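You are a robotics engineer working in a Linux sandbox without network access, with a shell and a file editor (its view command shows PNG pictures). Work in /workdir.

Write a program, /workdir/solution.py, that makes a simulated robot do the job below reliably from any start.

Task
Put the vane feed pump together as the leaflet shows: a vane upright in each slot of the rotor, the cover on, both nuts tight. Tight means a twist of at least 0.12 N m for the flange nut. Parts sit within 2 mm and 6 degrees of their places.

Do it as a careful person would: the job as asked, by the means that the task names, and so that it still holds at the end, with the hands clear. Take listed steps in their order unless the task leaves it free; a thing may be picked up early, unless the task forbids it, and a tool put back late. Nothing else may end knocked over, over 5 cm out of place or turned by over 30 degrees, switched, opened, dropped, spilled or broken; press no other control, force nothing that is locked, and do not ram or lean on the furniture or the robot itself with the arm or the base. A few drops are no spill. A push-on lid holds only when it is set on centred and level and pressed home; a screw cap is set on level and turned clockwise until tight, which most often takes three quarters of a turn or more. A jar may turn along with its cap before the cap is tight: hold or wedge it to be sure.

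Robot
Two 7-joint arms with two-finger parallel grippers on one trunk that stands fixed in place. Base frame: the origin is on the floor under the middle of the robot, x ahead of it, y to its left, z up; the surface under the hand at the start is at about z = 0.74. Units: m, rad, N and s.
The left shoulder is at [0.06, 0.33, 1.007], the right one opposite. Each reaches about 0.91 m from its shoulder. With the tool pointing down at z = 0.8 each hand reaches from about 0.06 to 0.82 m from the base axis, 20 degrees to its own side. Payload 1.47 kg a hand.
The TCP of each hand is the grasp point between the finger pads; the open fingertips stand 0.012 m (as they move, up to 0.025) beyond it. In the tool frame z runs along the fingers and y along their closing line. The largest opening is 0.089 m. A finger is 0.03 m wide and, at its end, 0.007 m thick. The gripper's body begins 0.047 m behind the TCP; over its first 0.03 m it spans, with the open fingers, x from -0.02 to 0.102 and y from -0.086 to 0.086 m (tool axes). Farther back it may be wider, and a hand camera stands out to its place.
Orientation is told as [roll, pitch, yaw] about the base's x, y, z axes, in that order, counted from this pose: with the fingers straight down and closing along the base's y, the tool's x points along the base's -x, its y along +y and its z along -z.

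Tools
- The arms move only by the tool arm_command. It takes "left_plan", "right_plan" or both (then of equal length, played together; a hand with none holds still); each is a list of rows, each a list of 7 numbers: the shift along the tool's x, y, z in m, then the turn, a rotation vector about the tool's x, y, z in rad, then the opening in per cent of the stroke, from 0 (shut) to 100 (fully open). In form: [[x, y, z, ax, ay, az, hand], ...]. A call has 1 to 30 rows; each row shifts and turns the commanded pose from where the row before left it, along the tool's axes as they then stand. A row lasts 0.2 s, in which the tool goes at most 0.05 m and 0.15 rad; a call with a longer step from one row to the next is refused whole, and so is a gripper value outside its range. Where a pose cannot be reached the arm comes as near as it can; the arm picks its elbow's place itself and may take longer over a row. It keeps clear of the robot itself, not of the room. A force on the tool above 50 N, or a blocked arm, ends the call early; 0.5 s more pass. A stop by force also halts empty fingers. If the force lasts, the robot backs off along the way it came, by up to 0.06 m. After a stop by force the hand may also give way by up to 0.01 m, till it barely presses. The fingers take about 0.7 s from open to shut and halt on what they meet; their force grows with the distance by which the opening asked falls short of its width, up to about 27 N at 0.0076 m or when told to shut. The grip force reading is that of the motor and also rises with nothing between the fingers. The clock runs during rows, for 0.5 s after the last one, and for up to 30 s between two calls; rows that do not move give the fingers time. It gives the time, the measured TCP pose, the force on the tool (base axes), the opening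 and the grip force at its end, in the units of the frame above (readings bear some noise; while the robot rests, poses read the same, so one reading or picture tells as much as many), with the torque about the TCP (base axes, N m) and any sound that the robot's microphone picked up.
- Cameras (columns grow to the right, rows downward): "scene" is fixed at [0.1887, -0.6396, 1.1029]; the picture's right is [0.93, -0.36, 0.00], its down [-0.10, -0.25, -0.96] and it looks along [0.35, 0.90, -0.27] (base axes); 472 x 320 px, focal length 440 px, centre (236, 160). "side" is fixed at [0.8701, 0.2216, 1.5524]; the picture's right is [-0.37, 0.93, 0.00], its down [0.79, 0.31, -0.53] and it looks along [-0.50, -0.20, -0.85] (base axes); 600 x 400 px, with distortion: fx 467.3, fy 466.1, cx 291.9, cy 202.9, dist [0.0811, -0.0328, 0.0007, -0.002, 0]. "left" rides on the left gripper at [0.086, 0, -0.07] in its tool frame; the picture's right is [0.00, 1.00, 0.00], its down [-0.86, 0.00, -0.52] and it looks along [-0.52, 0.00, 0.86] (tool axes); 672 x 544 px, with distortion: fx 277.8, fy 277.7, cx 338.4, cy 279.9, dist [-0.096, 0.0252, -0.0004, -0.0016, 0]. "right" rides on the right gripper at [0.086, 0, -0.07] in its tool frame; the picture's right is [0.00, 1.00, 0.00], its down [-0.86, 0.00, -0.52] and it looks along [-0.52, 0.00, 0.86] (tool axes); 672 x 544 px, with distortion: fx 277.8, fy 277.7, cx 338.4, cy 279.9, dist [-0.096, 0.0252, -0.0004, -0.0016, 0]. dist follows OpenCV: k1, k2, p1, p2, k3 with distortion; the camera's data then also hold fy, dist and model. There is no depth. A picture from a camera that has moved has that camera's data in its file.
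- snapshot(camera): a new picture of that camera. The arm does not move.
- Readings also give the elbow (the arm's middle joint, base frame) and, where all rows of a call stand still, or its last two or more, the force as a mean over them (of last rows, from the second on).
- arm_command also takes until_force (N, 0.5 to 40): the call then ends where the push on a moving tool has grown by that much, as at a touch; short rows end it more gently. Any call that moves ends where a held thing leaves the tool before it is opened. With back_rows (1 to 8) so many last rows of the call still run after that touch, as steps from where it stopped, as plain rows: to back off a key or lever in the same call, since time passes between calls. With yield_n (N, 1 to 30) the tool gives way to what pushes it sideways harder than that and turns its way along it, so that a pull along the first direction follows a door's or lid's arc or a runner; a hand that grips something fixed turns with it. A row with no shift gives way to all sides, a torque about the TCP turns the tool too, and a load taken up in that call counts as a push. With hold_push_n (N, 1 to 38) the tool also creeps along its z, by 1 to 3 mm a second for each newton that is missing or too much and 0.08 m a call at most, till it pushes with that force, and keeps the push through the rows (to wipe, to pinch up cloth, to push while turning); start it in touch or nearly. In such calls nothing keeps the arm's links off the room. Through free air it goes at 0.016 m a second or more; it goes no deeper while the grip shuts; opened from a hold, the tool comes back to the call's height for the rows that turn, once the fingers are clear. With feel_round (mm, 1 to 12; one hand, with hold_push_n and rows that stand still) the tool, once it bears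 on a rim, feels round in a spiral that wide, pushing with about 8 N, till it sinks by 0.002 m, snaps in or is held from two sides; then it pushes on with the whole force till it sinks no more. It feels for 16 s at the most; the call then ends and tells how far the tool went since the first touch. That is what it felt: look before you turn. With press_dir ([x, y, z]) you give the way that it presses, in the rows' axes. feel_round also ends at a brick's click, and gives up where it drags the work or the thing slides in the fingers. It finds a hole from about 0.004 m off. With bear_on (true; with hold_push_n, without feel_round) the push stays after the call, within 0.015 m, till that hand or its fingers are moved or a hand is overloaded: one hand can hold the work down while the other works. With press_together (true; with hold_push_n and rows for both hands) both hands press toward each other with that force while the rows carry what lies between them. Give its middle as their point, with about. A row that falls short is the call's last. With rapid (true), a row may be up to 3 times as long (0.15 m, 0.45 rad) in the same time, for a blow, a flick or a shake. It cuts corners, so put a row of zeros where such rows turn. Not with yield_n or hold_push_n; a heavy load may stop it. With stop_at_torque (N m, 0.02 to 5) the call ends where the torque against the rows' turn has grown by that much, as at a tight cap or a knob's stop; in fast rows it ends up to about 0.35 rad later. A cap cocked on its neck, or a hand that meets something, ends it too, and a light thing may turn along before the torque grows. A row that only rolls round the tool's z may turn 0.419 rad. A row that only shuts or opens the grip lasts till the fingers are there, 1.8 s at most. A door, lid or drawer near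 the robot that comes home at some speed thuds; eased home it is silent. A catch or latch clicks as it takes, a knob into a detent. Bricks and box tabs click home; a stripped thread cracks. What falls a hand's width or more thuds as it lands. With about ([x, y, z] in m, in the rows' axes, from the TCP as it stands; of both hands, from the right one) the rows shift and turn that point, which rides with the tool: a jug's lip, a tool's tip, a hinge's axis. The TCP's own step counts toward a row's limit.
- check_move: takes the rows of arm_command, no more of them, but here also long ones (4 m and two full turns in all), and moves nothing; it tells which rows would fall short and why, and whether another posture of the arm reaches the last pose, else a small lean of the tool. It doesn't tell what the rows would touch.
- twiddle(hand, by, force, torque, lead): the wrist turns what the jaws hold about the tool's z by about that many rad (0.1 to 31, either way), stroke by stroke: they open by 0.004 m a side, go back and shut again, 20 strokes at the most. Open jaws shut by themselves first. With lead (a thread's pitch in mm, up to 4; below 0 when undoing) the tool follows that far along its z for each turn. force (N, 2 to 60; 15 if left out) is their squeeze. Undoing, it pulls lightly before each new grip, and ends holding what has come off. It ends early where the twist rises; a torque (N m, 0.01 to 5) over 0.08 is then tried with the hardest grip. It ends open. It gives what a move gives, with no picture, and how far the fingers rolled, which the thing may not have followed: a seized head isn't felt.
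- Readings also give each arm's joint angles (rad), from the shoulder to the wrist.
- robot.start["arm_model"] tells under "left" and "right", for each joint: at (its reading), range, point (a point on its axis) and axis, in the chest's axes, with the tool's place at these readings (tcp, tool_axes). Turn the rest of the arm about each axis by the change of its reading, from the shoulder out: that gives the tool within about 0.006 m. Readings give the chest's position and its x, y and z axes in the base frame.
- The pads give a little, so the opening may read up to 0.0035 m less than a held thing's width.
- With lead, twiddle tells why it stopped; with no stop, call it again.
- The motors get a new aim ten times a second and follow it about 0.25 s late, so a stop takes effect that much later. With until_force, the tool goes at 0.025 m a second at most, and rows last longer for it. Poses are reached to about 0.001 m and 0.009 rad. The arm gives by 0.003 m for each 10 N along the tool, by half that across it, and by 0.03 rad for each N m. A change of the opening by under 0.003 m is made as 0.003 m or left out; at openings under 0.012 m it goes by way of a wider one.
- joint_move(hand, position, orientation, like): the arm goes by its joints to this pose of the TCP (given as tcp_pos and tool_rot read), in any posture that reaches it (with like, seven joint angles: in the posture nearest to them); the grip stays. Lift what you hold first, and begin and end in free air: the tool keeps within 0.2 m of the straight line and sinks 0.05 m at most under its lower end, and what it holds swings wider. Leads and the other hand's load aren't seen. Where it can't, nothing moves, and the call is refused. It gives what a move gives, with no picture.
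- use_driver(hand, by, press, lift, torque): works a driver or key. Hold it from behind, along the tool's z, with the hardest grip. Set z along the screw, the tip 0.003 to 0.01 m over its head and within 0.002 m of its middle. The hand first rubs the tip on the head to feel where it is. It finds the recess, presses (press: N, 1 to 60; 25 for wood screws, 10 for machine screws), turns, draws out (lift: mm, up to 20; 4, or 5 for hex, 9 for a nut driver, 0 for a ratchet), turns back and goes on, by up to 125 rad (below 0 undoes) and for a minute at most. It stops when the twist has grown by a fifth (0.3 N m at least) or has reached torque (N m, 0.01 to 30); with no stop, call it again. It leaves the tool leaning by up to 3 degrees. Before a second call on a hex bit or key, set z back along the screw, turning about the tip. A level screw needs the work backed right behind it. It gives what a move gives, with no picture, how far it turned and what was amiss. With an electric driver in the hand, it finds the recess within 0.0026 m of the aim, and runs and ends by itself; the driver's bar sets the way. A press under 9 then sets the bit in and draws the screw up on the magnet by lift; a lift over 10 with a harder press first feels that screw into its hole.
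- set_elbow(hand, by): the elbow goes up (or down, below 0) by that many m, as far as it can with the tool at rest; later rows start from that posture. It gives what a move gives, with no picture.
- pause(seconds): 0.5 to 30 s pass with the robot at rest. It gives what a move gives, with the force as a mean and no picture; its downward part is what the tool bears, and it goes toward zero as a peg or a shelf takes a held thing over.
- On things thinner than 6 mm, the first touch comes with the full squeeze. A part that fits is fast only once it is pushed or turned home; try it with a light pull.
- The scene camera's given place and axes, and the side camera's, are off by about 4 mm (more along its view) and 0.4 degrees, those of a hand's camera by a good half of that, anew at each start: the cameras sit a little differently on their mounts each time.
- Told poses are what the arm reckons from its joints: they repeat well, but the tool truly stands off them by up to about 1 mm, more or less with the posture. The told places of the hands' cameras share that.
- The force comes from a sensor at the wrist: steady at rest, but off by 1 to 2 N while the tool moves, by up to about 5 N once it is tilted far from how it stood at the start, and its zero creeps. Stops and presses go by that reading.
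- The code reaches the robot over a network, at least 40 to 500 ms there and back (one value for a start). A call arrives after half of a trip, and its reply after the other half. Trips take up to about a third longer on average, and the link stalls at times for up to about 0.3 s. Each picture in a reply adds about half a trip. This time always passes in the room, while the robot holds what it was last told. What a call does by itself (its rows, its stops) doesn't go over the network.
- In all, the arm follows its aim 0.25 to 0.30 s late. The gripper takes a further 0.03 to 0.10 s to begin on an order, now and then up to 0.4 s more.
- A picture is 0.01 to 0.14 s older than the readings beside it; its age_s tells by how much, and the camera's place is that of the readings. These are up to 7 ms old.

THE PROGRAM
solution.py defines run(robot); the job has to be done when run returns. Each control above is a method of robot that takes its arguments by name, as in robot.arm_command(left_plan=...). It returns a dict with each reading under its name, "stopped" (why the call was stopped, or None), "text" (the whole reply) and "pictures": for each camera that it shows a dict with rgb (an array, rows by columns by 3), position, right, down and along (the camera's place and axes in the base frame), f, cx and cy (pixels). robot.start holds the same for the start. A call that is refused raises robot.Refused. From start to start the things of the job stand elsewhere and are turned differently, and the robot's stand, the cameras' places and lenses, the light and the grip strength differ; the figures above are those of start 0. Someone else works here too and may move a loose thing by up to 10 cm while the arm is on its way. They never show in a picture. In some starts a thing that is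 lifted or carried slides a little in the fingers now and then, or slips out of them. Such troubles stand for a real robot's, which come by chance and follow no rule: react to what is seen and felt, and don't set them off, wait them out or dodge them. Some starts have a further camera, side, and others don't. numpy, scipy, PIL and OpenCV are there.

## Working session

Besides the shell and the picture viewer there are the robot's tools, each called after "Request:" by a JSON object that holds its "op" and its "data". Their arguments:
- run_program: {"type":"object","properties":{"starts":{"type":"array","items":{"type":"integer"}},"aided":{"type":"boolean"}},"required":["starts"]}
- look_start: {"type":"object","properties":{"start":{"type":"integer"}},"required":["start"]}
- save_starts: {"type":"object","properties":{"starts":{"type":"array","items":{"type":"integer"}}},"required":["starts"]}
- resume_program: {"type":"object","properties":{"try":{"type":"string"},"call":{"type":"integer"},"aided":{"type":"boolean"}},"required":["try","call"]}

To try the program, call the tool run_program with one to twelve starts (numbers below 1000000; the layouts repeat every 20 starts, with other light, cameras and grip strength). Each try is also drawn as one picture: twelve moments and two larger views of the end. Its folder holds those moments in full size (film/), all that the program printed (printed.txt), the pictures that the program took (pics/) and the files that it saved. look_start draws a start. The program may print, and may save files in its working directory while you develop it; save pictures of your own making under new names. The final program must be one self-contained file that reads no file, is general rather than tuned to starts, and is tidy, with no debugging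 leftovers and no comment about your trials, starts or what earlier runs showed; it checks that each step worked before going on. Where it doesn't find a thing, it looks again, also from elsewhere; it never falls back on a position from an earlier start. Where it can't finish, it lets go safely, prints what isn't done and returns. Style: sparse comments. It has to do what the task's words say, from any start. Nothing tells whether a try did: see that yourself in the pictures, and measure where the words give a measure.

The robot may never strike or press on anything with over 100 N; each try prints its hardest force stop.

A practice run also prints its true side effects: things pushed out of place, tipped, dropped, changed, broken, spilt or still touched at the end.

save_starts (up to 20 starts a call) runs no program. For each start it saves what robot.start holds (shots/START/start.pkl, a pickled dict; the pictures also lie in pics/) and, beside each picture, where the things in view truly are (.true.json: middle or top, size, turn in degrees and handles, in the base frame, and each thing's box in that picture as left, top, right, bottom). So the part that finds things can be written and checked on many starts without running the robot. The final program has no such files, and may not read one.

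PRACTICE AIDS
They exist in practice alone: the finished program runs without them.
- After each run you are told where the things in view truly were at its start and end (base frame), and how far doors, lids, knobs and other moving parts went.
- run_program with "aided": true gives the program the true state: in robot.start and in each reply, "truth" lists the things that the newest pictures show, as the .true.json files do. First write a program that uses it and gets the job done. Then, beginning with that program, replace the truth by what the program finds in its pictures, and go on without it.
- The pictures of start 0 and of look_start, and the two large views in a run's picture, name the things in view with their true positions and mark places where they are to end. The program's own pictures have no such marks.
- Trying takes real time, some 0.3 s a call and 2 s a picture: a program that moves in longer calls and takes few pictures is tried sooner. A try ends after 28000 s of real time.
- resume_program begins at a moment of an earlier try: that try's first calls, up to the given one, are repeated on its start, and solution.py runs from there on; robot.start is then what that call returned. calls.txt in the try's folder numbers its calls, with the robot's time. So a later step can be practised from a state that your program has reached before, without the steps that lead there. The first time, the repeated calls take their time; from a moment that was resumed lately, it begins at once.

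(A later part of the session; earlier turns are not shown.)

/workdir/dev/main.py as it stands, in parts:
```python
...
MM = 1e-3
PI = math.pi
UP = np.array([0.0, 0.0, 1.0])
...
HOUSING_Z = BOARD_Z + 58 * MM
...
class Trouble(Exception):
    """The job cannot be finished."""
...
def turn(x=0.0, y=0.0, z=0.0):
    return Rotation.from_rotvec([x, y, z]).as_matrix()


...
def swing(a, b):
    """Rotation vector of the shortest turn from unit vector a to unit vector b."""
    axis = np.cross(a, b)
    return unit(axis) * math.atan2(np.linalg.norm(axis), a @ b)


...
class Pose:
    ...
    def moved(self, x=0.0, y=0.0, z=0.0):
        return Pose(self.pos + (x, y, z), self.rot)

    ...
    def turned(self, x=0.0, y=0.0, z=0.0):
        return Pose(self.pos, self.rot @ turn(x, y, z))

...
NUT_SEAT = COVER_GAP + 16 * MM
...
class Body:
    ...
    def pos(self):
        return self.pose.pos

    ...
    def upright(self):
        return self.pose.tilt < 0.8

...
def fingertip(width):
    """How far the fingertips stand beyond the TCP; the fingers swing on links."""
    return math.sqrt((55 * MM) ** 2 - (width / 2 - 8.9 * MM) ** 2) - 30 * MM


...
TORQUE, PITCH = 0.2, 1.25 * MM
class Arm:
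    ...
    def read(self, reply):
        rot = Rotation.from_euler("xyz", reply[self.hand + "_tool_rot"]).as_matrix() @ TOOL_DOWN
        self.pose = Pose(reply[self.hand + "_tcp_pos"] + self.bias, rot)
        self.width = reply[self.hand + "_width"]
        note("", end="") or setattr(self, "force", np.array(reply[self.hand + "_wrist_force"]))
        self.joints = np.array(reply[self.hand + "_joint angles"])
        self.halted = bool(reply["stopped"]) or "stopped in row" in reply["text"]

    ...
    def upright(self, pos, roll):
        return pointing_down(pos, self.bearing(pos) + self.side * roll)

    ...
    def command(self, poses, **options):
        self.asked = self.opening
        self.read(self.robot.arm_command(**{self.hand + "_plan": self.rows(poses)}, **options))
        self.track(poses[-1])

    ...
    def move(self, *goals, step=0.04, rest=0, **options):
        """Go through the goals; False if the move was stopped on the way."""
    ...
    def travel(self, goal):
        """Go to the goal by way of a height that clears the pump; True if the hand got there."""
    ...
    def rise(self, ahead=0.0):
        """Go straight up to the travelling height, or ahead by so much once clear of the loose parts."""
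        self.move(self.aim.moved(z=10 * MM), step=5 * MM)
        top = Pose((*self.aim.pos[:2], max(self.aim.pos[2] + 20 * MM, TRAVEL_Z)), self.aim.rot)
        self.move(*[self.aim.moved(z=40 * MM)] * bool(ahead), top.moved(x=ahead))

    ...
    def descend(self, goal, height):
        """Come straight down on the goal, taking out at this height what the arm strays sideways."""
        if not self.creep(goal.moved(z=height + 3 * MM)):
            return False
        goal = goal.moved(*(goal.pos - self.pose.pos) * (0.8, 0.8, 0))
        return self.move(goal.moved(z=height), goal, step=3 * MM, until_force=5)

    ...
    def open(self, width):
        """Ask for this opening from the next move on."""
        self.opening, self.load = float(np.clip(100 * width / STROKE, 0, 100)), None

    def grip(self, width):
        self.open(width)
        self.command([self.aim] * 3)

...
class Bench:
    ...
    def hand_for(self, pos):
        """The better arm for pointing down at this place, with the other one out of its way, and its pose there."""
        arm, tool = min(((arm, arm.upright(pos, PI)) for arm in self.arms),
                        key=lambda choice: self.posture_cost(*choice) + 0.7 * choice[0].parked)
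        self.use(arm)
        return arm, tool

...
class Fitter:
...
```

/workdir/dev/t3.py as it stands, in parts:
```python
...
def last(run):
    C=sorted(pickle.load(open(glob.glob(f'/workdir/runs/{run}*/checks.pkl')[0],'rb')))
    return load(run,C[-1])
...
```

```bash
cd /workdir/dev; grep -l "pressed 3.89" /workdir/runs/028*/log.txt; grep -h -B8 -A5 "pressed 3.89" /workdir/runs/028*/log.txt | sed 's/  */ /g' | cut -c1-170; echo; ./lg 028_start49 '!249' 6 | cut -c1-300; ./lg 028_start46 '<183>' 14 | cut -c1-170
```

```text
/workdir/runs/028_start48/log.txt
 twiddle 3.02 3.02 3 None [-0.4 0. -0.1]
 height [ 0.03 0.29 0.82 0. -0.4 137.65]
 twiddle 3.02 1.31 3 the twist at the wrist rose to the torque asked for [-0.3 0.2 -0.2]
 height [ 0.24 -0.61 0.32 0.15 0.22 110.6 ]
 pressed -0.51 True [-1.1 -0.3 0.5] 10.3
<264>TIGHTEN right 7.29
 twiddle 16.0 15.67 7 the twist at the wrist rose to the torque asked for [-0.7 0.4 -0.3]
 height [ 0.18 0.41 -1.68 0.22 -0.67 127.31]
 pressed 3.89 True [-0.1 0.3 0.6] 10.8
<275>TIGHTEN right 3.89
 twiddle 16.0 16.0 7 None [-0.7 1.1 -0.6]
 height [ 0.54 0.41 -0.18 -0.44 -0.59 16.77]
 twiddle 3.93 3.93 3 None [-0.8 0.9 -0.2]
 height [-0.15 0.2 1.12 0.15 0.23 60.79]

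 !249 arm_command {'stopped': 'stopped in row 3 (right hand): the held thing left the tool; the commanded pose is now the measured one', 'stopped in row 3 (right hand)': 'the held thing left the tool; the commanded pose is now the
[v48] check [0.69 0.11 -0.77 0.14 0.13 0.05] 0.7 0.0
<252><252>FLANGE NUT plan_fit right [455.96 167.01 757.95] tilt 0 cost 1.45 grip 0.0 lift 0.0
[v49] locate [0.53 0.2 0.42 0. 0. 2.97] 0.86
[v50] locate [-0.03 -0.12 -0.64 -0. -0. -1.87] 0.78
<257> at part [0.24 -0.19 0.59 -0. -0.11 -0.26] False
<183><183>VANE plan_stand right [681.11 -57.1 745.5] tilt 90 cost 9.48 grip 3.3 lift 0.0
[v40] locate [0.16 0.25 -0.25 2.43 -0. 0.] 0.77
[v41] locate [0.34 -0.12 -0.1 -0.34 -0. -0.] 0.86
<188> at part [0.38 0.39 0.05 -0.29 0.17 0.23] False
 gripped 6.0 6.0 [-0.6 0.9 1.6]
<193> repose right [0.27 0.73 0.92 1.89 -2.17 1.67 2.24] False
 set down [0.12 -0.55 0.15 -0. 0.01 -0.01] True [0. 0.6 2.] 6.0
 repose right [0.69 0.73 0.01 0.96 -0.01 1.46 0.] False
<204><204>VANE plan_fit left [586.49 86.11 829.] tilt 0 cost 0.87 grip 0.0 lift 8.11
[v42] locate [-1.04 1.33 -0.22 0. -0. 0.2] 1.0
[v43] locate [-0.05 -0.11 -0.38 0. 0. 0.4] 0.98
<209> at part [-0.29 0.23 -0.16 0.29 0.11 -0.03] False
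 gripped 6.0 6.0 [-0.3 0.1 0.1]
<214>[v44] in hand [-0.11 0. 0.14 -0.03 -1.17 0.03] 0.96
```

Request:
{"op": "run_program", "data": {"starts": [72,92]}}

```text
start 72: the program ran to its end; ended at 979 s after 353 calls; force stops 0; side effects: none; picture: runs/029_start72/film.png
truly, at the start (base frame, m): liner ring middle [0.586, 0.17, 0.756], turned 25.0 degrees; slotted rotor middle [0.334, 0.107, 0.755], turned -163.0 degrees; bronze vane middle [0.444, 0.191, 0.761], turned 161.0 degrees; bronze vane middle [0.379, 0.094, 0.761], turned -133.0 degrees; bronze vane middle [0.354, -0.076, 0.761], turned -151.0 degrees; bronze vane middle [0.415, -0.206, 0.743], turned -17.0 degrees; feed pump cover middle [0.528, -0.176, 0.77], turned 178.0 degrees; flange nut middle [0.38, 0.182, 0.758], turned -167.0 degrees; flange nut middle [0.409, 0.102, 0.758], turned 72.0 degrees; feed pump housing middle [0.495, 0.025, 0.795], turned -90.0 degrees; short job board middle [0.46, 0.025, 0.746], turned -90.0 degrees; brown carton left wall middle [0.46, -0.295, 0.748], turned to 2.0 degrees (shut 90.0, open 0.0); brown carton left bottom flap middle [0.375, -0.295, 0.748], turned to 0.0 degrees (shut 90.0, open 0.0); folded grey t-shirt middle [0.474, 0.401, 0.769], turned -89.0 degrees; brown carton left top flap middle [0.545, -0.295, 0.748], turned to 0.0 degrees (shut 90.0, open 0.0); brown carton middle [0.46, -0.325, 0.742], turned -90.0 degrees
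truly, at the end (base frame, m): liner ring middle [0.495, 0.025, 0.811], turned -28.0 degrees; slotted rotor middle [0.498, 0.025, 0.811], turned 180.0 degrees; bronze vane middle [0.484, 0.025, 0.811], turned 178.0 degrees; bronze vane middle [0.512, 0.025, 0.811], turned 180.0 degrees; bronze vane middle [0.497, 0.011, 0.811], turned -90.0 degrees; bronze vane middle [0.498, 0.039, 0.811], turned 90.0 degrees; feed pump cover middle [0.495, 0.025, 0.83], turned -91.0 degrees; flange nut middle [0.495, -0.018, 0.828], turned 173.0 degrees; flange nut middle [0.495, 0.068, 0.828], turned 9.0 degrees; brown carton left bottom flap middle [0.375, -0.295, 0.748], turned to 0.0 degrees (shut 90.0, open 0.0); brown carton front bottom flap middle [0.371, -0.325, 0.742], turned to 0.0 degrees (shut 90.0, open 0.0); folded grey t-shirt middle [0.474, 0.401, 0.769], turned -89.0 degrees; brown carton back bottom flap middle [0.371, -0.475, 0.751], turned to 0.0 degrees (shut 90.0, open 0.0); brown carton left wall middle [0.46, -0.295, 0.748], turned to 2.0 degrees (shut 90.0, open 0.0); brown carton middle [0.46, -0.325, 0.742], turned -90.0 degrees; folded grey t-shirt middle [0.491, 0.406, 0.749], turned -91.0 degrees
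truly, parts that move: brown carton left wall turns from 90 (shut) to 0 (open) degrees: 2 at the start, 2 to 2 on the way, 2 at the end; brown carton left bottom flap turns from 90 (shut) to 0 (open) degrees: 0 at the start, 0 to 0 on the way, 0 at the end; brown carton left top flap turns from 90 (shut) to 0 (open) degrees: 0 at the start, 0 to 0 on the way, 0 at the end; brown carton front bottom flap turns from 90 (shut) to 0 (open) degrees: 0 at the start, 0 to 0 on the way, 0 at the end; brown carton front top flap turns from 90 (shut) to 0 (open) degrees: 0 at the start, 0 to 0 on the way, 0 at the end; brown carton back bottom flap turns from 90 (shut) to 0 (open) degrees: 0 at the start, 0 to 0 on the way, 0 at the end
DONE 352
{'plan_stand': 1, 'plan_shift': 1, 'straighten': 1}

start 92: the program ran to its end; ended at 960 s after 349 calls; force stops 0; side effects: none; picture: runs/029_start92/film.png
truly, at the start (base frame, m): liner ring middle [0.586, 0.17, 0.756], turned 25.0 degrees; slotted rotor middle [0.334, 0.107, 0.755], turned -163.0 degrees; bronze vane middle [0.444, 0.191, 0.761], turned 161.0 degrees; bronze vane middle [0.379, 0.094, 0.761], turned -133.0 degrees; bronze vane middle [0.354, -0.076, 0.761], turned -151.0 degrees; bronze vane middle [0.415, -0.206, 0.743], turned -17.0 degrees; feed pump cover middle [0.528, -0.176, 0.77], turned 178.0 degrees; flange nut middle [0.38, 0.182, 0.758], turned -167.0 degrees; flange nut middle [0.409, 0.102, 0.758], turned 72.0 degrees; feed pump housing middle [0.495, 0.025, 0.795], turned -90.0 degrees; brown carton left wall middle [0.46, -0.295, 0.748], turned to 2.0 degrees (shut 90.0, open 0.0); short job board middle [0.46, 0.025, 0.746], turned -90.0 degrees; brown carton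 left bottom flap middle [0.375, -0.295, 0.748], turned to 0.0 degrees (shut 90.0, open 0.0); brown carton left top flap middle [0.545, -0.295, 0.748], turned to 0.0 degrees (shut 90.0, open 0.0); brown carton middle [0.46, -0.325, 0.742], turned -90.0 degrees; brown carton front bottom flap middle [0.371, -0.325, 0.742], turned to 0.0 degrees (shut 90.0, open 0.0)
truly, at the end (base frame, m): liner ring middle [0.495, 0.025, 0.811], turned -26.0 degrees; slotted rotor middle [0.498, 0.025, 0.811], turned -180.0 degrees; bronze vane middle [0.484, 0.025, 0.811], turned 180.0 degrees; bronze vane middle [0.512, 0.025, 0.811], turned 180.0 degrees; bronze vane middle [0.498, 0.011, 0.811], turned -90.0 degrees; bronze vane middle [0.498, 0.039, 0.811], turned 89.0 degrees; feed pump cover middle [0.495, 0.025, 0.83], turned -90.0 degrees; flange nut middle [0.495, -0.018, 0.828], turned 146.0 degrees; flange nut middle [0.495, 0.068, 0.828], turned -50.0 degrees; brown carton left bottom flap middle [0.375, -0.295, 0.748], turned to 0.0 degrees (shut 90.0, open 0.0); brown carton front bottom flap middle [0.371, -0.325, 0.742], turned to 0.0 degrees (shut 90.0, open 0.0); folded grey t-shirt middle [0.474, 0.401, 0.769], turned -89.0 degrees; brown carton back bottom flap middle [0.371, -0.475, 0.751], turned to 0.0 degrees (shut 90.0, open 0.0); brown carton left wall middle [0.46, -0.295, 0.748], turned to 2.0 degrees (shut 90.0, open 0.0); brown carton middle [0.46, -0.325, 0.742], turned -90.0 degrees; folded grey t-shirt middle [0.491, 0.406, 0.749], turned -91.0 degrees
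truly, parts that move: brown carton left wall turns from 90 (shut) to 0 (open) degrees: 2 at the start, 2 to 2 on the way, 2 at the end; brown carton left bottom flap turns from 90 (shut) to 0 (open) degrees: 0 at the start, 0 to 0 on the way, 0 at the end; brown carton left top flap turns from 90 (shut) to 0 (open) degrees: 0 at the start, 0 to 0 on the way, 0 at the end; brown carton front bottom flap turns from 90 (shut) to 0 (open) degrees: 0 at the start, 0 to 0 on the way, 0 at the end; brown carton front top flap turns from 90 (shut) to 0 (open) degrees: 0 at the start, 0 to 0 on the way, 0 at the end; brown carton back bottom flap turns from 90 (shut) to 0 (open) degrees: 0 at the start, 0 to 0 on the way, 0 at the end
DONE 348
{'plan_stand': 1, 'plan_shift': 1}
```

```bash
cd /workdir/dev; cat > t_tw2.py <<'E'
import glob,re,sys
for f in sorted(glob.glob('/workdir/runs/%s*/log.txt'%sys.argv[1])):
    t=open(f).read()
    if 'TIGHTEN' not in t: continue
    out=[]
    for blk in t.split('TIGHTEN')[1:]:
        tw=re.findall(r'twiddle (\S+) (\S+) (\d+) (None|the twist|it turns|[^\[]*)',blk); p=re.findall(r'pressed (\S+)',blk)
        if not tw: out.append('-'); continue
        out.append(f"{float(blk.split()[1]):.1f}>{sum(float(x[1]) for x in tw):.1f}{ {'None':'n','the twist':'T','it turns':'s'}.get(tw[-1][3],tw[-1][3]) }>{float(p[0]):.1f}" if p else '?')
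    print(f.split('/')[-2],' | '.join(out))
E
python3 t_tw2.py '02[0-9]'
```

```text
021_start35 7.2>35.0the grip shut on nothing >0.4 | 0.4>4.0T>-0.7 | 7.2>36.5s>-0.1 | 0.0>1.1T>-0.3 | 0.0>0.0T>-0.7 | 0.0>1.2T>-0.2
022_start2 7.6>38.7T>-0.1 | 7.5>37.7T>0.1 | 0.0>1.3T>0.0 | 0.1>0.4T>0.2
024_start37 7.8>39.6T>-0.5 | 7.2>36.6s>-0.0 | 0.0>1.4T>-0.0 | 0.0>3.1T>-0.6 | 0.0>1.4T>-0.2
027_start10 7.9>39.5T>-0.2 | 7.8>36.4s>0.2 | 0.2>1.1T>0.2 | 0.0>0.0T>-0.1 | 0.2>0.5T>0.1
027_start13 7.5>39.3T>-0.5 | 7.3>35.9s>-0.0 | 0.0>1.7T>-0.3 | 0.0>3.4T>-0.3 | 0.0>1.3T>-0.4
027_start18 7.6>39.3T>-0.2 | 7.5>37.5T>0.1 | 0.0>1.3T>-0.3 | 0.1>1.1T>0.0
027_start19 7.0>39.6T>-0.1 | 7.5>35.8s>0.3 | 0.3>0.8T>-0.1 | 0.0>1.3T>-0.1 | 0.0>0.3T>-0.3
028_start40 7.7>39.6T>-0.1 | 7.4>36.9T>0.3 | 0.0>12.1T>-0.1 | 0.3>2.1T>0.3
028_start41 7.6>38.3T>-0.1 | 7.6>37.3T>-0.1 | 0.0>0.0T>0.1 | 0.0>0.0T>-0.1
028_start43 7.6>39.5T>-0.0 | 7.6>36.5s>0.1 | 0.1>0.7T>0.1 | 0.0>3.0T>-0.1 | 0.1>0.7T>-0.1
028_start45 7.4>39.7T>-0.3 | 7.6>35.8s>0.3 | 0.3>1.1T>0.0 | 0.0>3.0T>-0.1 | 0.0>0.4T>-0.2
028_start46 7.8>39.1T>-0.1 | 7.6>36.7T>0.1 | 0.0>1.0T>-0.2 | 0.1>0.0T>-0.1
028_start48 7.0>39.3T>-0.5 | 7.3>15.7T>3.9 | 3.9>21.9T>-0.3 | 0.0>1.3T>-0.6 | 0.0>0.0T>-0.0
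028_start49 7.7>39.0T>-0.6 | 7.3>36.7s>0.2 | 0.2>0.3T>0.1 | 0.0>1.0T>-0.2 | 0.1>0.3T>-0.1
028_start51 7.4>38.5T>-0.4 | 7.2>35.6s>-0.3 | 0.0>3.0T>-0.2 | 0.0>0.2T>-0.5 | 0.0>0.2T>-0.3
028_start56 7.5>38.7T>-0.2 | 7.5>37.9T>0.2 | 0.0>0.4T>-0.2 | 0.2>0.5T>0.1
029_start72 7.3>38.7T>-0.2 | 7.4>35.0s>0.2 | 0.2>0.8T>-0.1 | 0.0>0.0T>-0.1 | 0.0>0.0T>0.0
029_start92 7.5>38.7T>0.0 | 7.4>35.8s>0.2 | 0.2>0.5T>0.1 | 0.0>0.0T>0.0 | 0.1>0.5T>-0.2
```

```bash
cd /workdir/dev; ./lg 028_start40 TIGHTEN 70 | grep -E 'TIGHTEN|twiddle|height' | cut -c1-150; cat > x_t.py <<'E'
_tw = Arm.twiddle
def yaws(arm):
    t = arm.robot.snapshot(camera='scene').get('truth')
    t = t['things'] if isinstance(t, dict) and 'things' in t else t
    if isinstance(t, dict): t = [x for v in t.values() for x in (v['things'] if isinstance(v, dict) else v)]
    return sorted({(x['centre'][1], x['centre'][2], x['yaw']) for x in t if x['name'] == 'flange nut'})
def twiddle(self, by):
    a = yaws(self)
    stop = _tw(self, by)
    r = self.robot.last
    print(a, round(by, 1), r.get('fingers rolled'), r.get('strokes'), stop[:20], r.get('heard'), r[self.hand + '_moment'], end=' -> ')
    print(yaws(self))
    return stop
Arm.twiddle = twiddle
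E
```

```text
<291>TIGHTEN left 7.73
 twiddle 16.0 16.0 7 None [0.2 0. 0.]
 height [0.59 0.31 -4.82 0.51 0.08 16.85]
 twiddle 16.0 16.0 7 None [0.2 0.3 -0.4]
 height [0.17 -0.16 -1.52 -0.01 -0.97 34.04]
 twiddle 10.67 7.59 5 the twist at the wrist rose to the torque asked for [0.2 0.1 -0.4]
 height [-0.12 -0.57 -0.12 -0.01 0.27 59.42]
<306>TIGHTEN left 7.43
 twiddle 16.0 16.0 7 None [0.4 -0.1 -0.3]
 height [0.14 -0.41 -3.92 -0.26 -0.21 17.01]
 twiddle 16.0 16.0 7 None [0.1 0. -0.5]
 height [-0.25 -0.29 -0.62 -0.26 -0.93 34.42]
 twiddle 6.15 4.89 4 the twist at the wrist rose to the torque asked for [0.6 0.1 -0.5]
 height [-0.22 -0.42 0.08 0.36 -0.06 116.19]
<321>TIGHTEN left 0.0
 twiddle 3.02 3.02 2 None [0.2 0.1 -0.1]
 height [-0.47 0.12 -0.32 0.15 -0.36 172.58]
 twiddle 4.64 4.64 8 None [-0.1 0.2 -0.1]
 height [-0.29 0.04 -0.62 0.3 0.25 153.79]
 twiddle 6.15 4.38 9 None [0. 0. 0.1]
 height [-0.5 -1.18 -0.72 -0.28 0.12 60.28]
 twiddle 6.65 0.04 2 the twist at the wrist rose to the torque asked for [0. 0.2 0.1]
 height [-0.33 -0.05 -0.62 -0.2 0.09 66.36]
<338>TIGHTEN left 0.33
 twiddle 4.67 2.11 6 the twist at the wrist rose to the torque asked for [0. -0.2 -0.3]
 height [-0.29 -0.15 0.38 0.52 -0.15 147.19]
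```

```bash
cd /workdir/dev; ./res 028_start40 291 x_t.py
```

```text
(no output)
```

Request:
{"op": "resume_program", "data": {"try": "028_start40", "call": 291, "aided": true}}

```text
start 40: the program ran to its end; ended at 1060 s after 81 calls; force stops 0; side effects: none; picture: runs/030_start40/film.png
truly, at the start (base frame, m): liner ring middle [0.601, 0.211, 0.761], turned -92.0 degrees; slotted rotor middle [0.405, 0.177, 0.761], turned 170.0 degrees; bronze vane middle [0.453, 0.137, 0.761], turned 174.0 degrees; bronze vane middle [0.638, -0.04, 0.749], turned 155.0 degrees; bronze vane middle [0.629, 0.09, 0.749], turned 136.0 degrees; bronze vane middle [0.47, -0.088, 0.761], turned -66.0 degrees; feed pump cover middle [0.57, -0.065, 0.77], turned -90.0 degrees; flange nut middle [0.64, 0.155, 0.748], turned 91.0 degrees; flange nut middle [0.473, 0.233, 0.758], turned 35.0 degrees; folded grey t-shirt middle [0.524, 0.451, 0.769], turned -89.0 degrees; folded grey t-shirt middle [0.541, 0.456, 0.749], turned -91.0 degrees; brown carton left wall middle [0.51, -0.245, 0.748], turned to 2.0 degrees (shut 90.0, open 0.0); brown carton left bottom flap middle [0.425, -0.245, 0.748], turned to 0.0 degrees (shut 90.0, open 0.0); feed pump housing middle [0.545, 0.075, 0.795], turned -90.0 degrees; brown carton left top flap middle [0.595, -0.245, 0.748], turned to 0.0 degrees (shut 90.0, open 0.0); brown carton middle [0.51, -0.275, 0.742], turned -90.0 degrees
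truly, at the end (base frame, m): liner ring middle [0.545, 0.075, 0.811], turned -123.0 degrees; slotted rotor middle [0.547, 0.075, 0.811], turned 90.0 degrees; bronze vane middle [0.547, 0.061, 0.811], turned -88.0 degrees; bronze vane middle [0.548, 0.089, 0.811], turned 90.0 degrees; bronze vane middle [0.561, 0.075, 0.811], turned 0.0 degrees; bronze vane middle [0.533, 0.075, 0.811], turned 0.0 degrees; feed pump cover middle [0.544, 0.075, 0.83], turned -91.0 degrees; flange nut middle [0.545, 0.032, 0.828], turned 103.0 degrees; flange nut middle [0.545, 0.118, 0.828], turned -57.0 degrees; brown carton back bottom flap middle [0.421, -0.425, 0.751], turned to 0.0 degrees (shut 90.0, open 0.0); brown carton front bottom flap middle [0.421, -0.275, 0.742], turned to 0.0 degrees (shut 90.0, open 0.0); brown carton left bottom flap middle [0.425, -0.245, 0.748], turned to 0.0 degrees (shut 90.0, open 0.0); folded grey t-shirt middle [0.524, 0.451, 0.769], turned -89.0 degrees; brown carton back wall middle [0.51, -0.425, 0.751], turned to 178.0 degrees (shut 90.0, open 0.0); brown carton middle [0.51, -0.275, 0.742], turned -90.0 degrees; brown carton left wall middle [0.51, -0.245, 0.748], turned to 2.0 degrees (shut 90.0, open 0.0)
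truly, parts that move: brown carton left wall turns from 90 (shut) to 0 (open) degrees: 2 at the start, 2 to 2 on the way, 2 at the end; brown carton left bottom flap turns from 90 (shut) to 0 (open) degrees: 0 at the start, 0 to 0 on the way, 0 at the end; brown carton left top flap turns from 90 (shut) to 0 (open) degrees: 0 at the start, 0 to 0 on the way, 0 at the end; brown carton front bottom flap turns from 90 (shut) to 0 (open) degrees: 0 at the start, 0 to 0 on the way, 0 at the end; brown carton front top flap turns from 90 (shut) to 0 (open) degrees: 0 at the start, 0 to 0 on the way, 0 at the end; brown carton back bottom flap turns from 90 (shut) to 0 (open) degrees: 0 at the start, 0 to 0 on the way, 0 at the end; brown carton back wall turns from 90 (shut) to 0 (open) degrees: 178 at the start, 178 to 178 on the way, 178 at the end
[(0.032, 0.835, 120.0), (0.118, 0.835, 30.0)] 16.0 16.005 7  None [0.02, 0.03, 0.01] -> [(0.032, 0.835, 120.0), (0.118, 0.832, -169.0)]
[(0.032, 0.835, 120.0), (0.118, 0.832, -169.0)] 16.0 16.005 7  None [-0.02, 0.02, 0.0] -> [(0.032, 0.835, 120.0), (0.118, 0.829, -9.0)]
[(0.032, 0.835, 120.0), (0.118, 0.829, -9.0)] 16.0 6.405 5 the twist at the wri None [-0.05, 0.06, 0.01] -> [(0.032, 0.835, 120.0), (0.118, 0.828, -53.0)]
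[(0.032, 0.835, 120.0), (0.118, 0.828, -53.0)] 16.0 16.005 7  None [0.03, 0.04, 0.01] -> [(0.032, 0.832, -79.0), (0.118, 0.828, -53.0)]
[(0.032, 0.832, -79.0), (0.118, 0.828, -53.0)] 16.0 16.005 7  None [0.02, 0.04, 0.0] -> [(0.032, 0.829, 83.0), (0.118, 0.828, -52.0)]
[(0.032, 0.829, 83.0), (0.118, 0.828, -52.0)] 15.7 4.887 4 the twist at the wri None [0.0, 0.08, 0.0] -> [(0.032, 0.828, 122.0), (0.118, 0.828, -52.0)]
[(0.032, 0.828, 122.0), (0.118, 0.828, -52.0)] 3.0 3.019 6  None [-0.01, -0.01, 0.01] -> [(0.032, 0.828, 122.0), (0.118, 0.828, -54.0)]
[(0.032, 0.828, 122.0), (0.118, 0.828, -54.0)] 3.0 3.019 6  None [0.02, 0.07, 0.01] -> [(0.032, 0.828, 122.0), (0.118, 0.828, -55.0)]
[(0.032, 0.828, 122.0), (0.118, 0.828, -55.0)] 3.0 2.042 7 the twist at the wri None [-0.04, 0.03, 0.01] -> [(0.032, 0.828, 122.0), (0.118, 0.828, -57.0)]
[(0.032, 0.828, 122.0), (0.118, 0.828, -57.0)] 5.2 4.119 9  None [0.0, 0.02, 0.0] -> [(0.032, 0.828, 104.0), (0.118, 0.828, -57.0)]
[(0.032, 0.828, 104.0), (0.118, 0.828, -57.0)] 4.6 0.017 2 the twist at the wri None [0.03, -0.03, 0.01] -> [(0.032, 0.828, 103.0), (0.118, 0.828, -57.0)]
DONE 371
{}
```

```bash
cd /workdir/dev; cat > x_t.py <<'E'
def yaws(arm):
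    t = arm.robot.snapshot(camera='scene').get('truth')
    t = t['things'] if isinstance(t, dict) and 'things' in t else t
    if isinstance(t, dict): t = [x for v in t.values() for x in (v['things'] if isinstance(v, dict) else v)]
    return [int(y) for _, y in sorted({(x['centre'][1], x['yaw']) for x in t if x['name'] == 'flange nut'})]
def manual(self, nut, pre, most):
    seat = Pose((*nut.pos[:2], HOUSING_Z + NUT_SEAT))
    arm, tool = self.bench.hand_for(seat @ (0, 0, 1.2 * MM + fingertip(14 * MM)))
    height = 7.5 * MM if pre else 0
    arm.open(23 * MM)
    arm.travel(tool.moved(z=height + 20 * MM)); arm.descend(tool.moved(z=height), 7 * MM)
    for by in pre:
        arm.twiddle(by); height = max(height - by / 2 / PI * PITCH, 0)
        arm.move(Pose(tool.moved(z=height).pos, turn(*swing(arm.aim.rot[:, 2], -UP)) @ arm.aim.rot))
    arm.grip(23 * MM)
    arm.move(arm.upright(tool.moved(z=height / 2).pos, PI + 1.5 * arm.side), rest=2)
    m0 = arm.robot.last[arm.hand + '_moment'][2]
    arm.grip(0); out = []; step = 0.25; total = 0
    while total < 4:
        m = arm.robot.last[arm.hand + '_moment'][2] - m0
        out.append(f"{yaws(arm)} {m:.2f} w{arm.width / MM:.1f}")
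        if abs(m) > most: break
        step = 0.25 if abs(m) < 0.025 and pre else 0.05; total += step
        goal = arm.aim.turned(z=step); arm.command([arm.aim, goal, goal, goal, goal]); arm.aim = goal
    print(arm.hand, round(m0, 2), arm.robot.last[arm.hand + '_finger_force'], ' | '.join(out))
    arm.grip(23 * MM); print('  after', yaws(arm)); arm.move(arm.aim.moved(z=16 * MM), step=8 * MM); arm.rise()
def assemble(self):
    a, b = self.bench.fitted[-2:]
    manual(self, a, (16, 16, 4.5), 0.3); manual(self, b, (16, 16, 2.5), 0.3); manual(self, a, (), 0.3)
    raise Trouble('test ends')
Fitter.assemble = assemble
E
./res 028_start40 291 x_t.py
```

```text
(no output)
```

Request:
{"op": "resume_program", "data": {"try": "028_start40", "call": 291, "aided": true}}

```text
start 40: the program ran to its end; ended at 1077 s after 368 calls; force stops 0; side effects: none; picture: runs/031_start40/film.png
truly, at the start (base frame, m): liner ring middle [0.601, 0.211, 0.761], turned -92.0 degrees; slotted rotor middle [0.405, 0.177, 0.761], turned 170.0 degrees; bronze vane middle [0.453, 0.137, 0.761], turned 174.0 degrees; bronze vane middle [0.638, -0.04, 0.749], turned 155.0 degrees; bronze vane middle [0.629, 0.09, 0.749], turned 136.0 degrees; bronze vane middle [0.47, -0.088, 0.761], turned -66.0 degrees; feed pump cover middle [0.57, -0.065, 0.77], turned -90.0 degrees; flange nut middle [0.64, 0.155, 0.748], turned 91.0 degrees; flange nut middle [0.473, 0.233, 0.758], turned 35.0 degrees; folded grey t-shirt middle [0.524, 0.451, 0.769], turned -89.0 degrees; folded grey t-shirt middle [0.541, 0.456, 0.749], turned -91.0 degrees; brown carton left wall middle [0.51, -0.245, 0.748], turned to 2.0 degrees (shut 90.0, open 0.0); brown carton left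 bottom flap middle [0.425, -0.245, 0.748], turned to 0.0 degrees (shut 90.0, open 0.0); feed pump housing middle [0.545, 0.075, 0.795], turned -90.0 degrees; brown carton left top flap middle [0.595, -0.245, 0.748], turned to 0.0 degrees (shut 90.0, open 0.0); brown carton middle [0.51, -0.275, 0.742], turned -90.0 degrees
truly, at the end (base frame, m): feed pump cover middle [0.544, 0.075, 0.83], turned -91.0 degrees; flange nut middle [0.544, 0.032, 0.828], turned 118.0 degrees; flange nut middle [0.545, 0.118, 0.828], turned -63.0 degrees; brown carton back bottom flap middle [0.421, -0.425, 0.751], turned to 0.0 degrees (shut 90.0, open 0.0); brown carton front bottom flap middle [0.421, -0.275, 0.742], turned to 0.0 degrees (shut 90.0, open 0.0); brown carton left bottom flap middle [0.425, -0.245, 0.748], turned to 0.0 degrees (shut 90.0, open 0.0); brown carton back wall middle [0.51, -0.425, 0.751], turned to 178.0 degrees (shut 90.0, open 0.0); folded grey t-shirt middle [0.524, 0.451, 0.769], turned -89.0 degrees; brown carton middle [0.51, -0.275, 0.742], turned -90.0 degrees; brown carton left wall middle [0.51, -0.245, 0.748], turned to 2.0 degrees (shut 90.0, open 0.0); folded grey t-shirt middle [0.541, 0.456, 0.749], turned -91.0 degrees; nozzle box middle [0.395, -0.625, 0.755], turned -87.0 degrees; brown carton back top flap middle [0.599, -0.425, 0.751], turned to 0.0 degrees (shut 90.0, open 0.0); brown carton front top flap middle [0.599, -0.275, 0.742], turned to 0.0 degrees (shut 90.0, open 0.0); brown carton left top flap middle [0.595, -0.245, 0.748], turned to 0.0 degrees (shut 90.0, open 0.0); glow plug box middle [0.47, -0.645, 0.756], turned -92.0 degrees
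truly, parts that move: brown carton left wall turns from 90 (shut) to 0 (open) degrees: 2 at the start, 2 to 2 on the way, 2 at the end; brown carton left bottom flap turns from 90 (shut) to 0 (open) degrees: 0 at the start, 0 to 0 on the way, 0 at the end; brown carton left top flap turns from 90 (shut) to 0 (open) degrees: 0 at the start, 0 to 0 on the way, 0 at the end; brown carton back bottom flap turns from 90 (shut) to 0 (open) degrees: 0 at the start, 0 to 0 on the way, 0 at the end; brown carton front bottom flap turns from 90 (shut) to 0 (open) degrees: 0 at the start, 0 to 0 on the way, 0 at the end; brown carton back wall turns from 90 (shut) to 0 (open) degrees: 178 at the start, 178 to 178 on the way, 178 at the end; brown carton front top flap turns from 90 (shut) to 0 (open) degrees: 0 at the start, 0 to 0 on the way, 0 at the end; brown carton back top flap turns from 90 (shut) to 0 (open) degrees: 0 at the start, 0 to 0 on the way, 0 at the end
 [144, -62] 0.08 w14.4 | [141, -62] 0.09 w14.4 | [138, -62] 0.10 w14.4 | [136, -62] 0.10 w14.4 | [133, -62] 0.11 w14.4 | [130, -62] 0.12 w14.4 | [128, -62] 0.14 w14.4 | [125, -62] 0.12 w14.4 | [122, -62] 0.14 w14.4 | [121, -62] 0.13 w14.8 | [120, -62] 0.13 w14.8 | [120, -62] 0.12 w15.2 | [119, -62] 0.12 w15.2 | [119, -62] 0.12 w15.6 | [118, -62] 0.10 w15.6 | [118, -62] 0.10 w16.0 | [118, -62] 0.09 w16.0
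  after [118, -62]
left 0.0 23.9 [118, -62] 0.01 w16.0 | [118, -62] 0.07 w16.0 | [118, -62] 0.06 w16.0 | [118, -62] 0.01 w16.0 | [118, -62] 0.01 w16.0 | [118, -62] 0.01 w16.0 | [118, -62] -0.01 w15.6 | [118, -62] -0.04 w15.6 | [118, -62] -0.06 w15.2 | [118, -62] -0.07 w14.8 | [118, -61] -0.09 w14.8 | [118, -61] -0.05 w14.4 | [118, -61] 0.09 w14.0 | [118, -61] 0.17 w14.4 | [118, -62] 0.16 w14.8 | [118, -62] 0.18 w14.8 | [118, -62] 0.16 w15.2 | [118, -62] 0.17 w15.6 | [118, -62] 0.13 w15.6 | [118, -62] 0.14 w16.0 | [118, -62] 0.08 w16.0 | [118, -62] 0.11 w16.0 | [118, -62] 0.07 w16.0 | [118, -62] 0.06 w16.0 | [118, -62] 0.06 w16.0 | [118, -62] 0.02 w16.0 | [118, -62] 0.01 w16.0 | [118, -62] -0.04 w15.6 | [118, -62] -0.03 w15.6 | [118, -62] -0.07 w15.2 | [118, -62] -0.06 w15.2 | [118, -62] -0.08 w14.8 | [118, -62] -0.08 w14.4 | [118, -62] 0.04 w14.0 | [118, -62] 0.17 w14.4 | [118, -62] 0.18 w14.8 | [118, -62] 0.24 w14.8 | [118, -62] 0.15 w15.2 | [118, -62] 0.18 w15.6 | [118, -62] 0.14 w15.6 | [118, -63] 0.15 w16.0 | [118, -63] 0.09 w16.0 | [118, -63] 0.11 w16.0 | [118, -63] 0.08 w16.0 | [118, -63] 0.06 w16.0 | [118, -63] 0.02 w16.0 | [118, -63] 0.03 w16.0 | [118, -63] 0.00 w16.0 | [118, -63] -0.01 w15.6 | [118, -63] -0.03 w15.6 | [118, -62] -0.04 w15.2 | [118, -62] -0.07 w15.2 | [118, -62] -0.08 w14.8 | [118, -62] -0.11 w14.4 | [118, -62] 0.01 w14.0 | [118, -62] 0.14 w14.4 | [118, -62] 0.19 w14.4 | [118, -62] 0.17 w14.8 | [118, -63] 0.18 w15.2 | [118, -63] 0.14 w15.6 | [118, -63] 0.14 w15.6 | [118, -63] 0.12 w16.0 | [118, -63] 0.13 w16.0 | [118, -63] 0.10 w16.0 | [118, -63] 0.09 w16.0 | [118, -63] 0.03 w16.0 | [118, -63] 0.06 w16.0 | [118, -63] 0.01 w16.0 | [118, -63] 0.01 w16.0 | [118, -63] -0.04 w15.6 | [118, -63] -0.02 w15.6 | [118, -63] -0.05 w15.2 | [118, -63] -0.07 w15.2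 | [118, -63] -0.09 w14.8 | [118, -62] -0.10 w14.4 | [118, -62] 0.01 w14.0 | [118, -62] 0.16 w14.4 | [118, -63] 0.22 w14.4 | [118, -63] 0.18 w14.8 | [118, -63] 0.12 w15.2 | [118, -63] 0.16 w15.6
  after [118, -63]
TROUBLE Trouble('test ends') tighten a flange nut, tighten a flange nut
{}
```

```bash
cd /workdir/dev; head -4 /workdir/runs/031_start40/printed.txt | sed 's/\[120, //g; s/, -6[0-9]\]//g; s/[][]//g; s/ w14.[04]//g' | cut -c1-1300
```

```text
left 0.01 23.7 93 -0.01 | 79 -0.02 | 65 -0.02 | 50 -0.02 | 36 -0.02 | 22 -0.02 | 7 -0.02 | -7 -0.03 | -10 0.02 | -24 0.01 | -37 0.03 | -40 0.06 | -43 0.06 | -45 0.06 | -48 0.07 | -50 0.08 | -53 0.10 | -54 0.08 w14.8 | -55 0.09 w14.8 | -55 0.10 w15.2 | -56 0.10 w15.2 | -57 0.10 w15.6 | -57 0.09 w15.6 | -57 0.09 w15.6 | -58 0.10 w16.0 | -58 0.08 w16.0 | -58 0.07 w16.0 | -58 0.04 w16.0 | -58 0.04 w16.0 | -58 0.03 w16.0 | -58 0.02 w16.0 | -58 -0.07 w14.8 | -57 -0.11 | -56 0.03 | -57 0.08 | -58 0.10 | -59 0.11 w14.8 | -60 0.11 w14.8 | -60 0.12 w15.2 | -61 0.11 w15.2 | -61 0.10 w15.6
  after -62
left 0.01 23.8 -57 -0.01 w16.0 | -49 -0.02 | -63 0.01 | -78 -0.01 | -92 0.01 | -106 -0.01 | -121 0.01 | -135 0.01 | -149 0.00 | -164 0.00 | -178 0.01 | 168 0.07 | 166 0.07 | 163 0.07 | 160 0.07 | 158 0.07 | 155 0.07 | 152 0.07 | 149 0.07 | 146 0.08 | 144 0.08 | 141 0.09 | 138 0.10 | 136 0.10 | 133 0.11 | 130 0.12 | 128 0.14 | 125 0.12 | 122 0.14 | 121 0.13 w14.8 | -62 0.13 w14.8 | -62 0.12 w15.2 | 119 0.12 w15.2 | 119 0.12 w15.6 | 118 0.10 w15.6 | 118 0.10 w16.0 | 118 0.09 w16.0
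  after 118
```

```bash
cd /workdir/dev; cat > x_t.py <<'E'
def yaws(arm):
    t = arm.robot.snapshot(camera='scene').get('truth')
    t = t['things'] if isinstance(t, dict) and 'things' in t else t
    if isinstance(t, dict): t = [x for v in t.values() for x in (v['things'] if isinstance(v, dict) else v)]
    return [int(y) for _, y in sorted({(x['centre'][1], x['yaw']) for x in t if x['name'] == 'flange nut'})]
def tw(arm, by, force, torque):
    r = arm.robot.twiddle(hand=arm.hand, by=float(by), force=force, torque=torque, lead=1.25)
    arm.read(r); arm.open(arm.width); arm.aim, arm.asked = arm.pose, arm.opening
    print(f"  tw {by} F{force} T{torque}:", r.get('fingers rolled'), r.get('strokes'), (r['stopped'] or '')[-32:], r.get('heard') or '', yaws(arm))
def manual(self, nut, pre, static):
    seat = Pose((*nut.pos[:2], HOUSING_Z + NUT_SEAT))
    arm, tool = self.bench.hand_for(seat @ (0, 0, 1.2 * MM + fingertip(14 * MM)))
    height = 7.5 * MM if pre and pre[0][0] > 10 else 0
    arm.open(23 * MM)
    arm.travel(tool.moved(z=height + 20 * MM)); arm.descend(tool.moved(z=height), 7 * MM)
    for by, force, torque in pre:
        tw(arm, by, force, torque); height = max(height - by / 2 / PI * PITCH, 0)
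        arm.move(Pose(tool.moved(z=height).pos, turn(*swing(arm.aim.rot[:, 2], -UP)) @ arm.aim.rot))
    arm.grip(23 * MM)
    if static:
        arm.move(arm.upright(tool.pos, PI + 0.5 * arm.side), rest=2)
        m0 = arm.robot.last[arm.hand + '_moment'][2]
        arm.grip(0); out = []
        for k in range(14):
            goal = arm.aim.turned(z=0.08); arm.command([arm.aim, goal, goal, goal, goal]); arm.aim = goal
            out.append(f"{arm.robot.last[arm.hand + '_moment'][2] - m0:.2f}")
        arm.grip(23 * MM); print('  static', ' '.join(out), yaws(arm))
    arm.move(arm.aim.moved(z=16 * MM), step=8 * MM); arm.rise()
def assemble(self):
    a, b = self.bench.fitted[-2:]
    run = [(16, 15, 0.3), (16, 15, 0.3), (10, 15, 0.3)]
    print('A'); manual(self, a, run, True); print('B'); manual(self, b, run, True)
    for t in (0.3, 0.4, 0.6):
        print('A'); manual(self, a, [(3, 60, t)], False); print('B'); manual(self, b, [(3, 60, t)], t < 0.5)
    raise Trouble('test ends')
Fitter.assemble = assemble
E
./res 028_start40 291 x_t.py
```

```text
(no output)
```

Request:
{"op": "resume_program", "data": {"try": "028_start40", "call": 291, "aided": true}}

```text
start 40: the program ran to its end; ended at 1116 s after 173 calls; force stops 0; side effects: none; picture: runs/032_start40/film.png
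truly, at the start (base frame, m): liner ring middle [0.601, 0.211, 0.761], turned -92.0 degrees; slotted rotor middle [0.405, 0.177, 0.761], turned 170.0 degrees; bronze vane middle [0.453, 0.137, 0.761], turned 174.0 degrees; bronze vane middle [0.638, -0.04, 0.749], turned 155.0 degrees; bronze vane middle [0.629, 0.09, 0.749], turned 136.0 degrees; bronze vane middle [0.47, -0.088, 0.761], turned -66.0 degrees; feed pump cover middle [0.57, -0.065, 0.77], turned -90.0 degrees; flange nut middle [0.64, 0.155, 0.748], turned 91.0 degrees; flange nut middle [0.473, 0.233, 0.758], turned 35.0 degrees; folded grey t-shirt middle [0.524, 0.451, 0.769], turned -89.0 degrees; folded grey t-shirt middle [0.541, 0.456, 0.749], turned -91.0 degrees; brown carton left wall middle [0.51, -0.245, 0.748], turned to 2.0 degrees (shut 90.0, open 0.0); brown carton left bottom flap middle [0.425, -0.245, 0.748], turned to 0.0 degrees (shut 90.0, open 0.0); feed pump housing middle [0.545, 0.075, 0.795], turned -90.0 degrees; brown carton left top flap middle [0.595, -0.245, 0.748], turned to 0.0 degrees (shut 90.0, open 0.0); brown carton middle [0.51, -0.275, 0.742], turned -90.0 degrees
truly, at the end (base frame, m): feed pump cover middle [0.544, 0.075, 0.83], turned -91.0 degrees; flange nut middle [0.545, 0.032, 0.828], turned 103.0 degrees; flange nut middle [0.545, 0.118, 0.828], turned -59.0 degrees; brown carton back bottom flap middle [0.421, -0.425, 0.751], turned to 0.0 degrees (shut 90.0, open 0.0); brown carton front bottom flap middle [0.421, -0.275, 0.742], turned to 0.0 degrees (shut 90.0, open 0.0); brown carton left bottom flap middle [0.425, -0.245, 0.748], turned to 0.0 degrees (shut 90.0, open 0.0); folded grey t-shirt middle [0.524, 0.451, 0.769], turned -89.0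 degrees; brown carton back wall middle [0.51, -0.425, 0.751], turned to 178.0 degrees (shut 90.0, open 0.0); brown carton middle [0.51, -0.275, 0.742], turned -90.0 degrees; brown carton left wall middle [0.51, -0.245, 0.748], turned to 2.0 degrees (shut 90.0, open 0.0); folded grey t-shirt middle [0.541, 0.456, 0.749], turned -91.0 degrees; nozzle box middle [0.395, -0.625, 0.755], turned -87.0 degrees; brown carton back top flap middle [0.599, -0.425, 0.751], turned to 0.0 degrees (shut 90.0, open 0.0); brown carton front top flap middle [0.599, -0.275, 0.742], turned to 0.0 degrees (shut 90.0, open 0.0); brown carton left top flap middle [0.595, -0.245, 0.748], turned to 0.0 degrees (shut 90.0, open 0.0); glow plug box middle [0.47, -0.645, 0.756], turned -92.0 degrees
truly, parts that move: brown carton left wall turns from 90 (shut) to 0 (open) degrees: 2 at the start, 2 to 2 on the way, 2 at the end; brown carton left bottom flap turns from 90 (shut) to 0 (open) degrees: 0 at the start, 0 to 0 on the way, 0 at the end; brown carton left top flap turns from 90 (shut) to 0 (open) degrees: 0 at the start, 0 to 0 on the way, 0 at the end; brown carton back bottom flap turns from 90 (shut) to 0 (open) degrees: 0 at the start, 0 to 0 on the way, 0 at the end; brown carton front bottom flap turns from 90 (shut) to 0 (open) degrees: 0 at the start, 0 to 0 on the way, 0 at the end; brown carton back wall turns from 90 (shut) to 0 (open) degrees: 178 at the start, 178 to 178 on the way, 178 at the end; brown carton front top flap turns from 90 (shut) to 0 (open) degrees: 0 at the start, 0 to 0 on the way, 0 at the end; brown carton back top flap turns from 90 (shut) to 0 (open) degrees: 0 at the start, 0 to 0 on the way, 0 at the end
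A
  tw 16 F15 T0.3: 16.005 7   [120, -168]
  tw 16 F15 T0.3: 16.005 7   [120, -7]
  tw 10 F15 T0.3: 10.001 5   [120, -56]
  static 0.04 0.02 -0.02 -0.03 -0.06 -0.07 0.08 0.11 0.10 0.09 0.09 0.07 0.08 0.06 [120, -59]
B
  tw 16 F15 T0.3: 16.005 7   [-78, -59]
  tw 16 F15 T0.3: 16.005 7   [84, -59]
  tw 10 F15 T0.3: 10.001 6   [112, -59]
  static 0.06 0.01 -0.01 -0.05 -0.04 -0.07 -0.06 0.08 0.13 0.14 0.11 0.10 0.11 0.08 [110, -59]
A
  tw 3 F60 T0.3: 3.002 3   [110, -59]
B
  tw 3 F60 T0.3: 3.002 4   [108, -59]
  static 0.09 0.02 0.02 -0.01 -0.04 -0.05 -0.08 -0.04 0.10 0.18 0.13 0.12 0.09 0.06 [106, -59]
A
  tw 3 F60 T0.4: 3.002 2   [106, -59]
B
  tw 3 F60 T0.4: 3.002 2   [105, -59]
  static 0.09 0.08 0.05 0.01 -0.04 -0.03 -0.06 -0.10 0.04 0.12 0.14 0.13 0.11 0.11 [104, -59]
A
  tw 3 F60 T0.6: 3.002 2   [104, -59]
B
  tw 3 F60 T0.6: 3.002 2   [103, -59]
TROUBLE Trouble('test ends') tighten a flange nut, tighten a flange nut
{}
```

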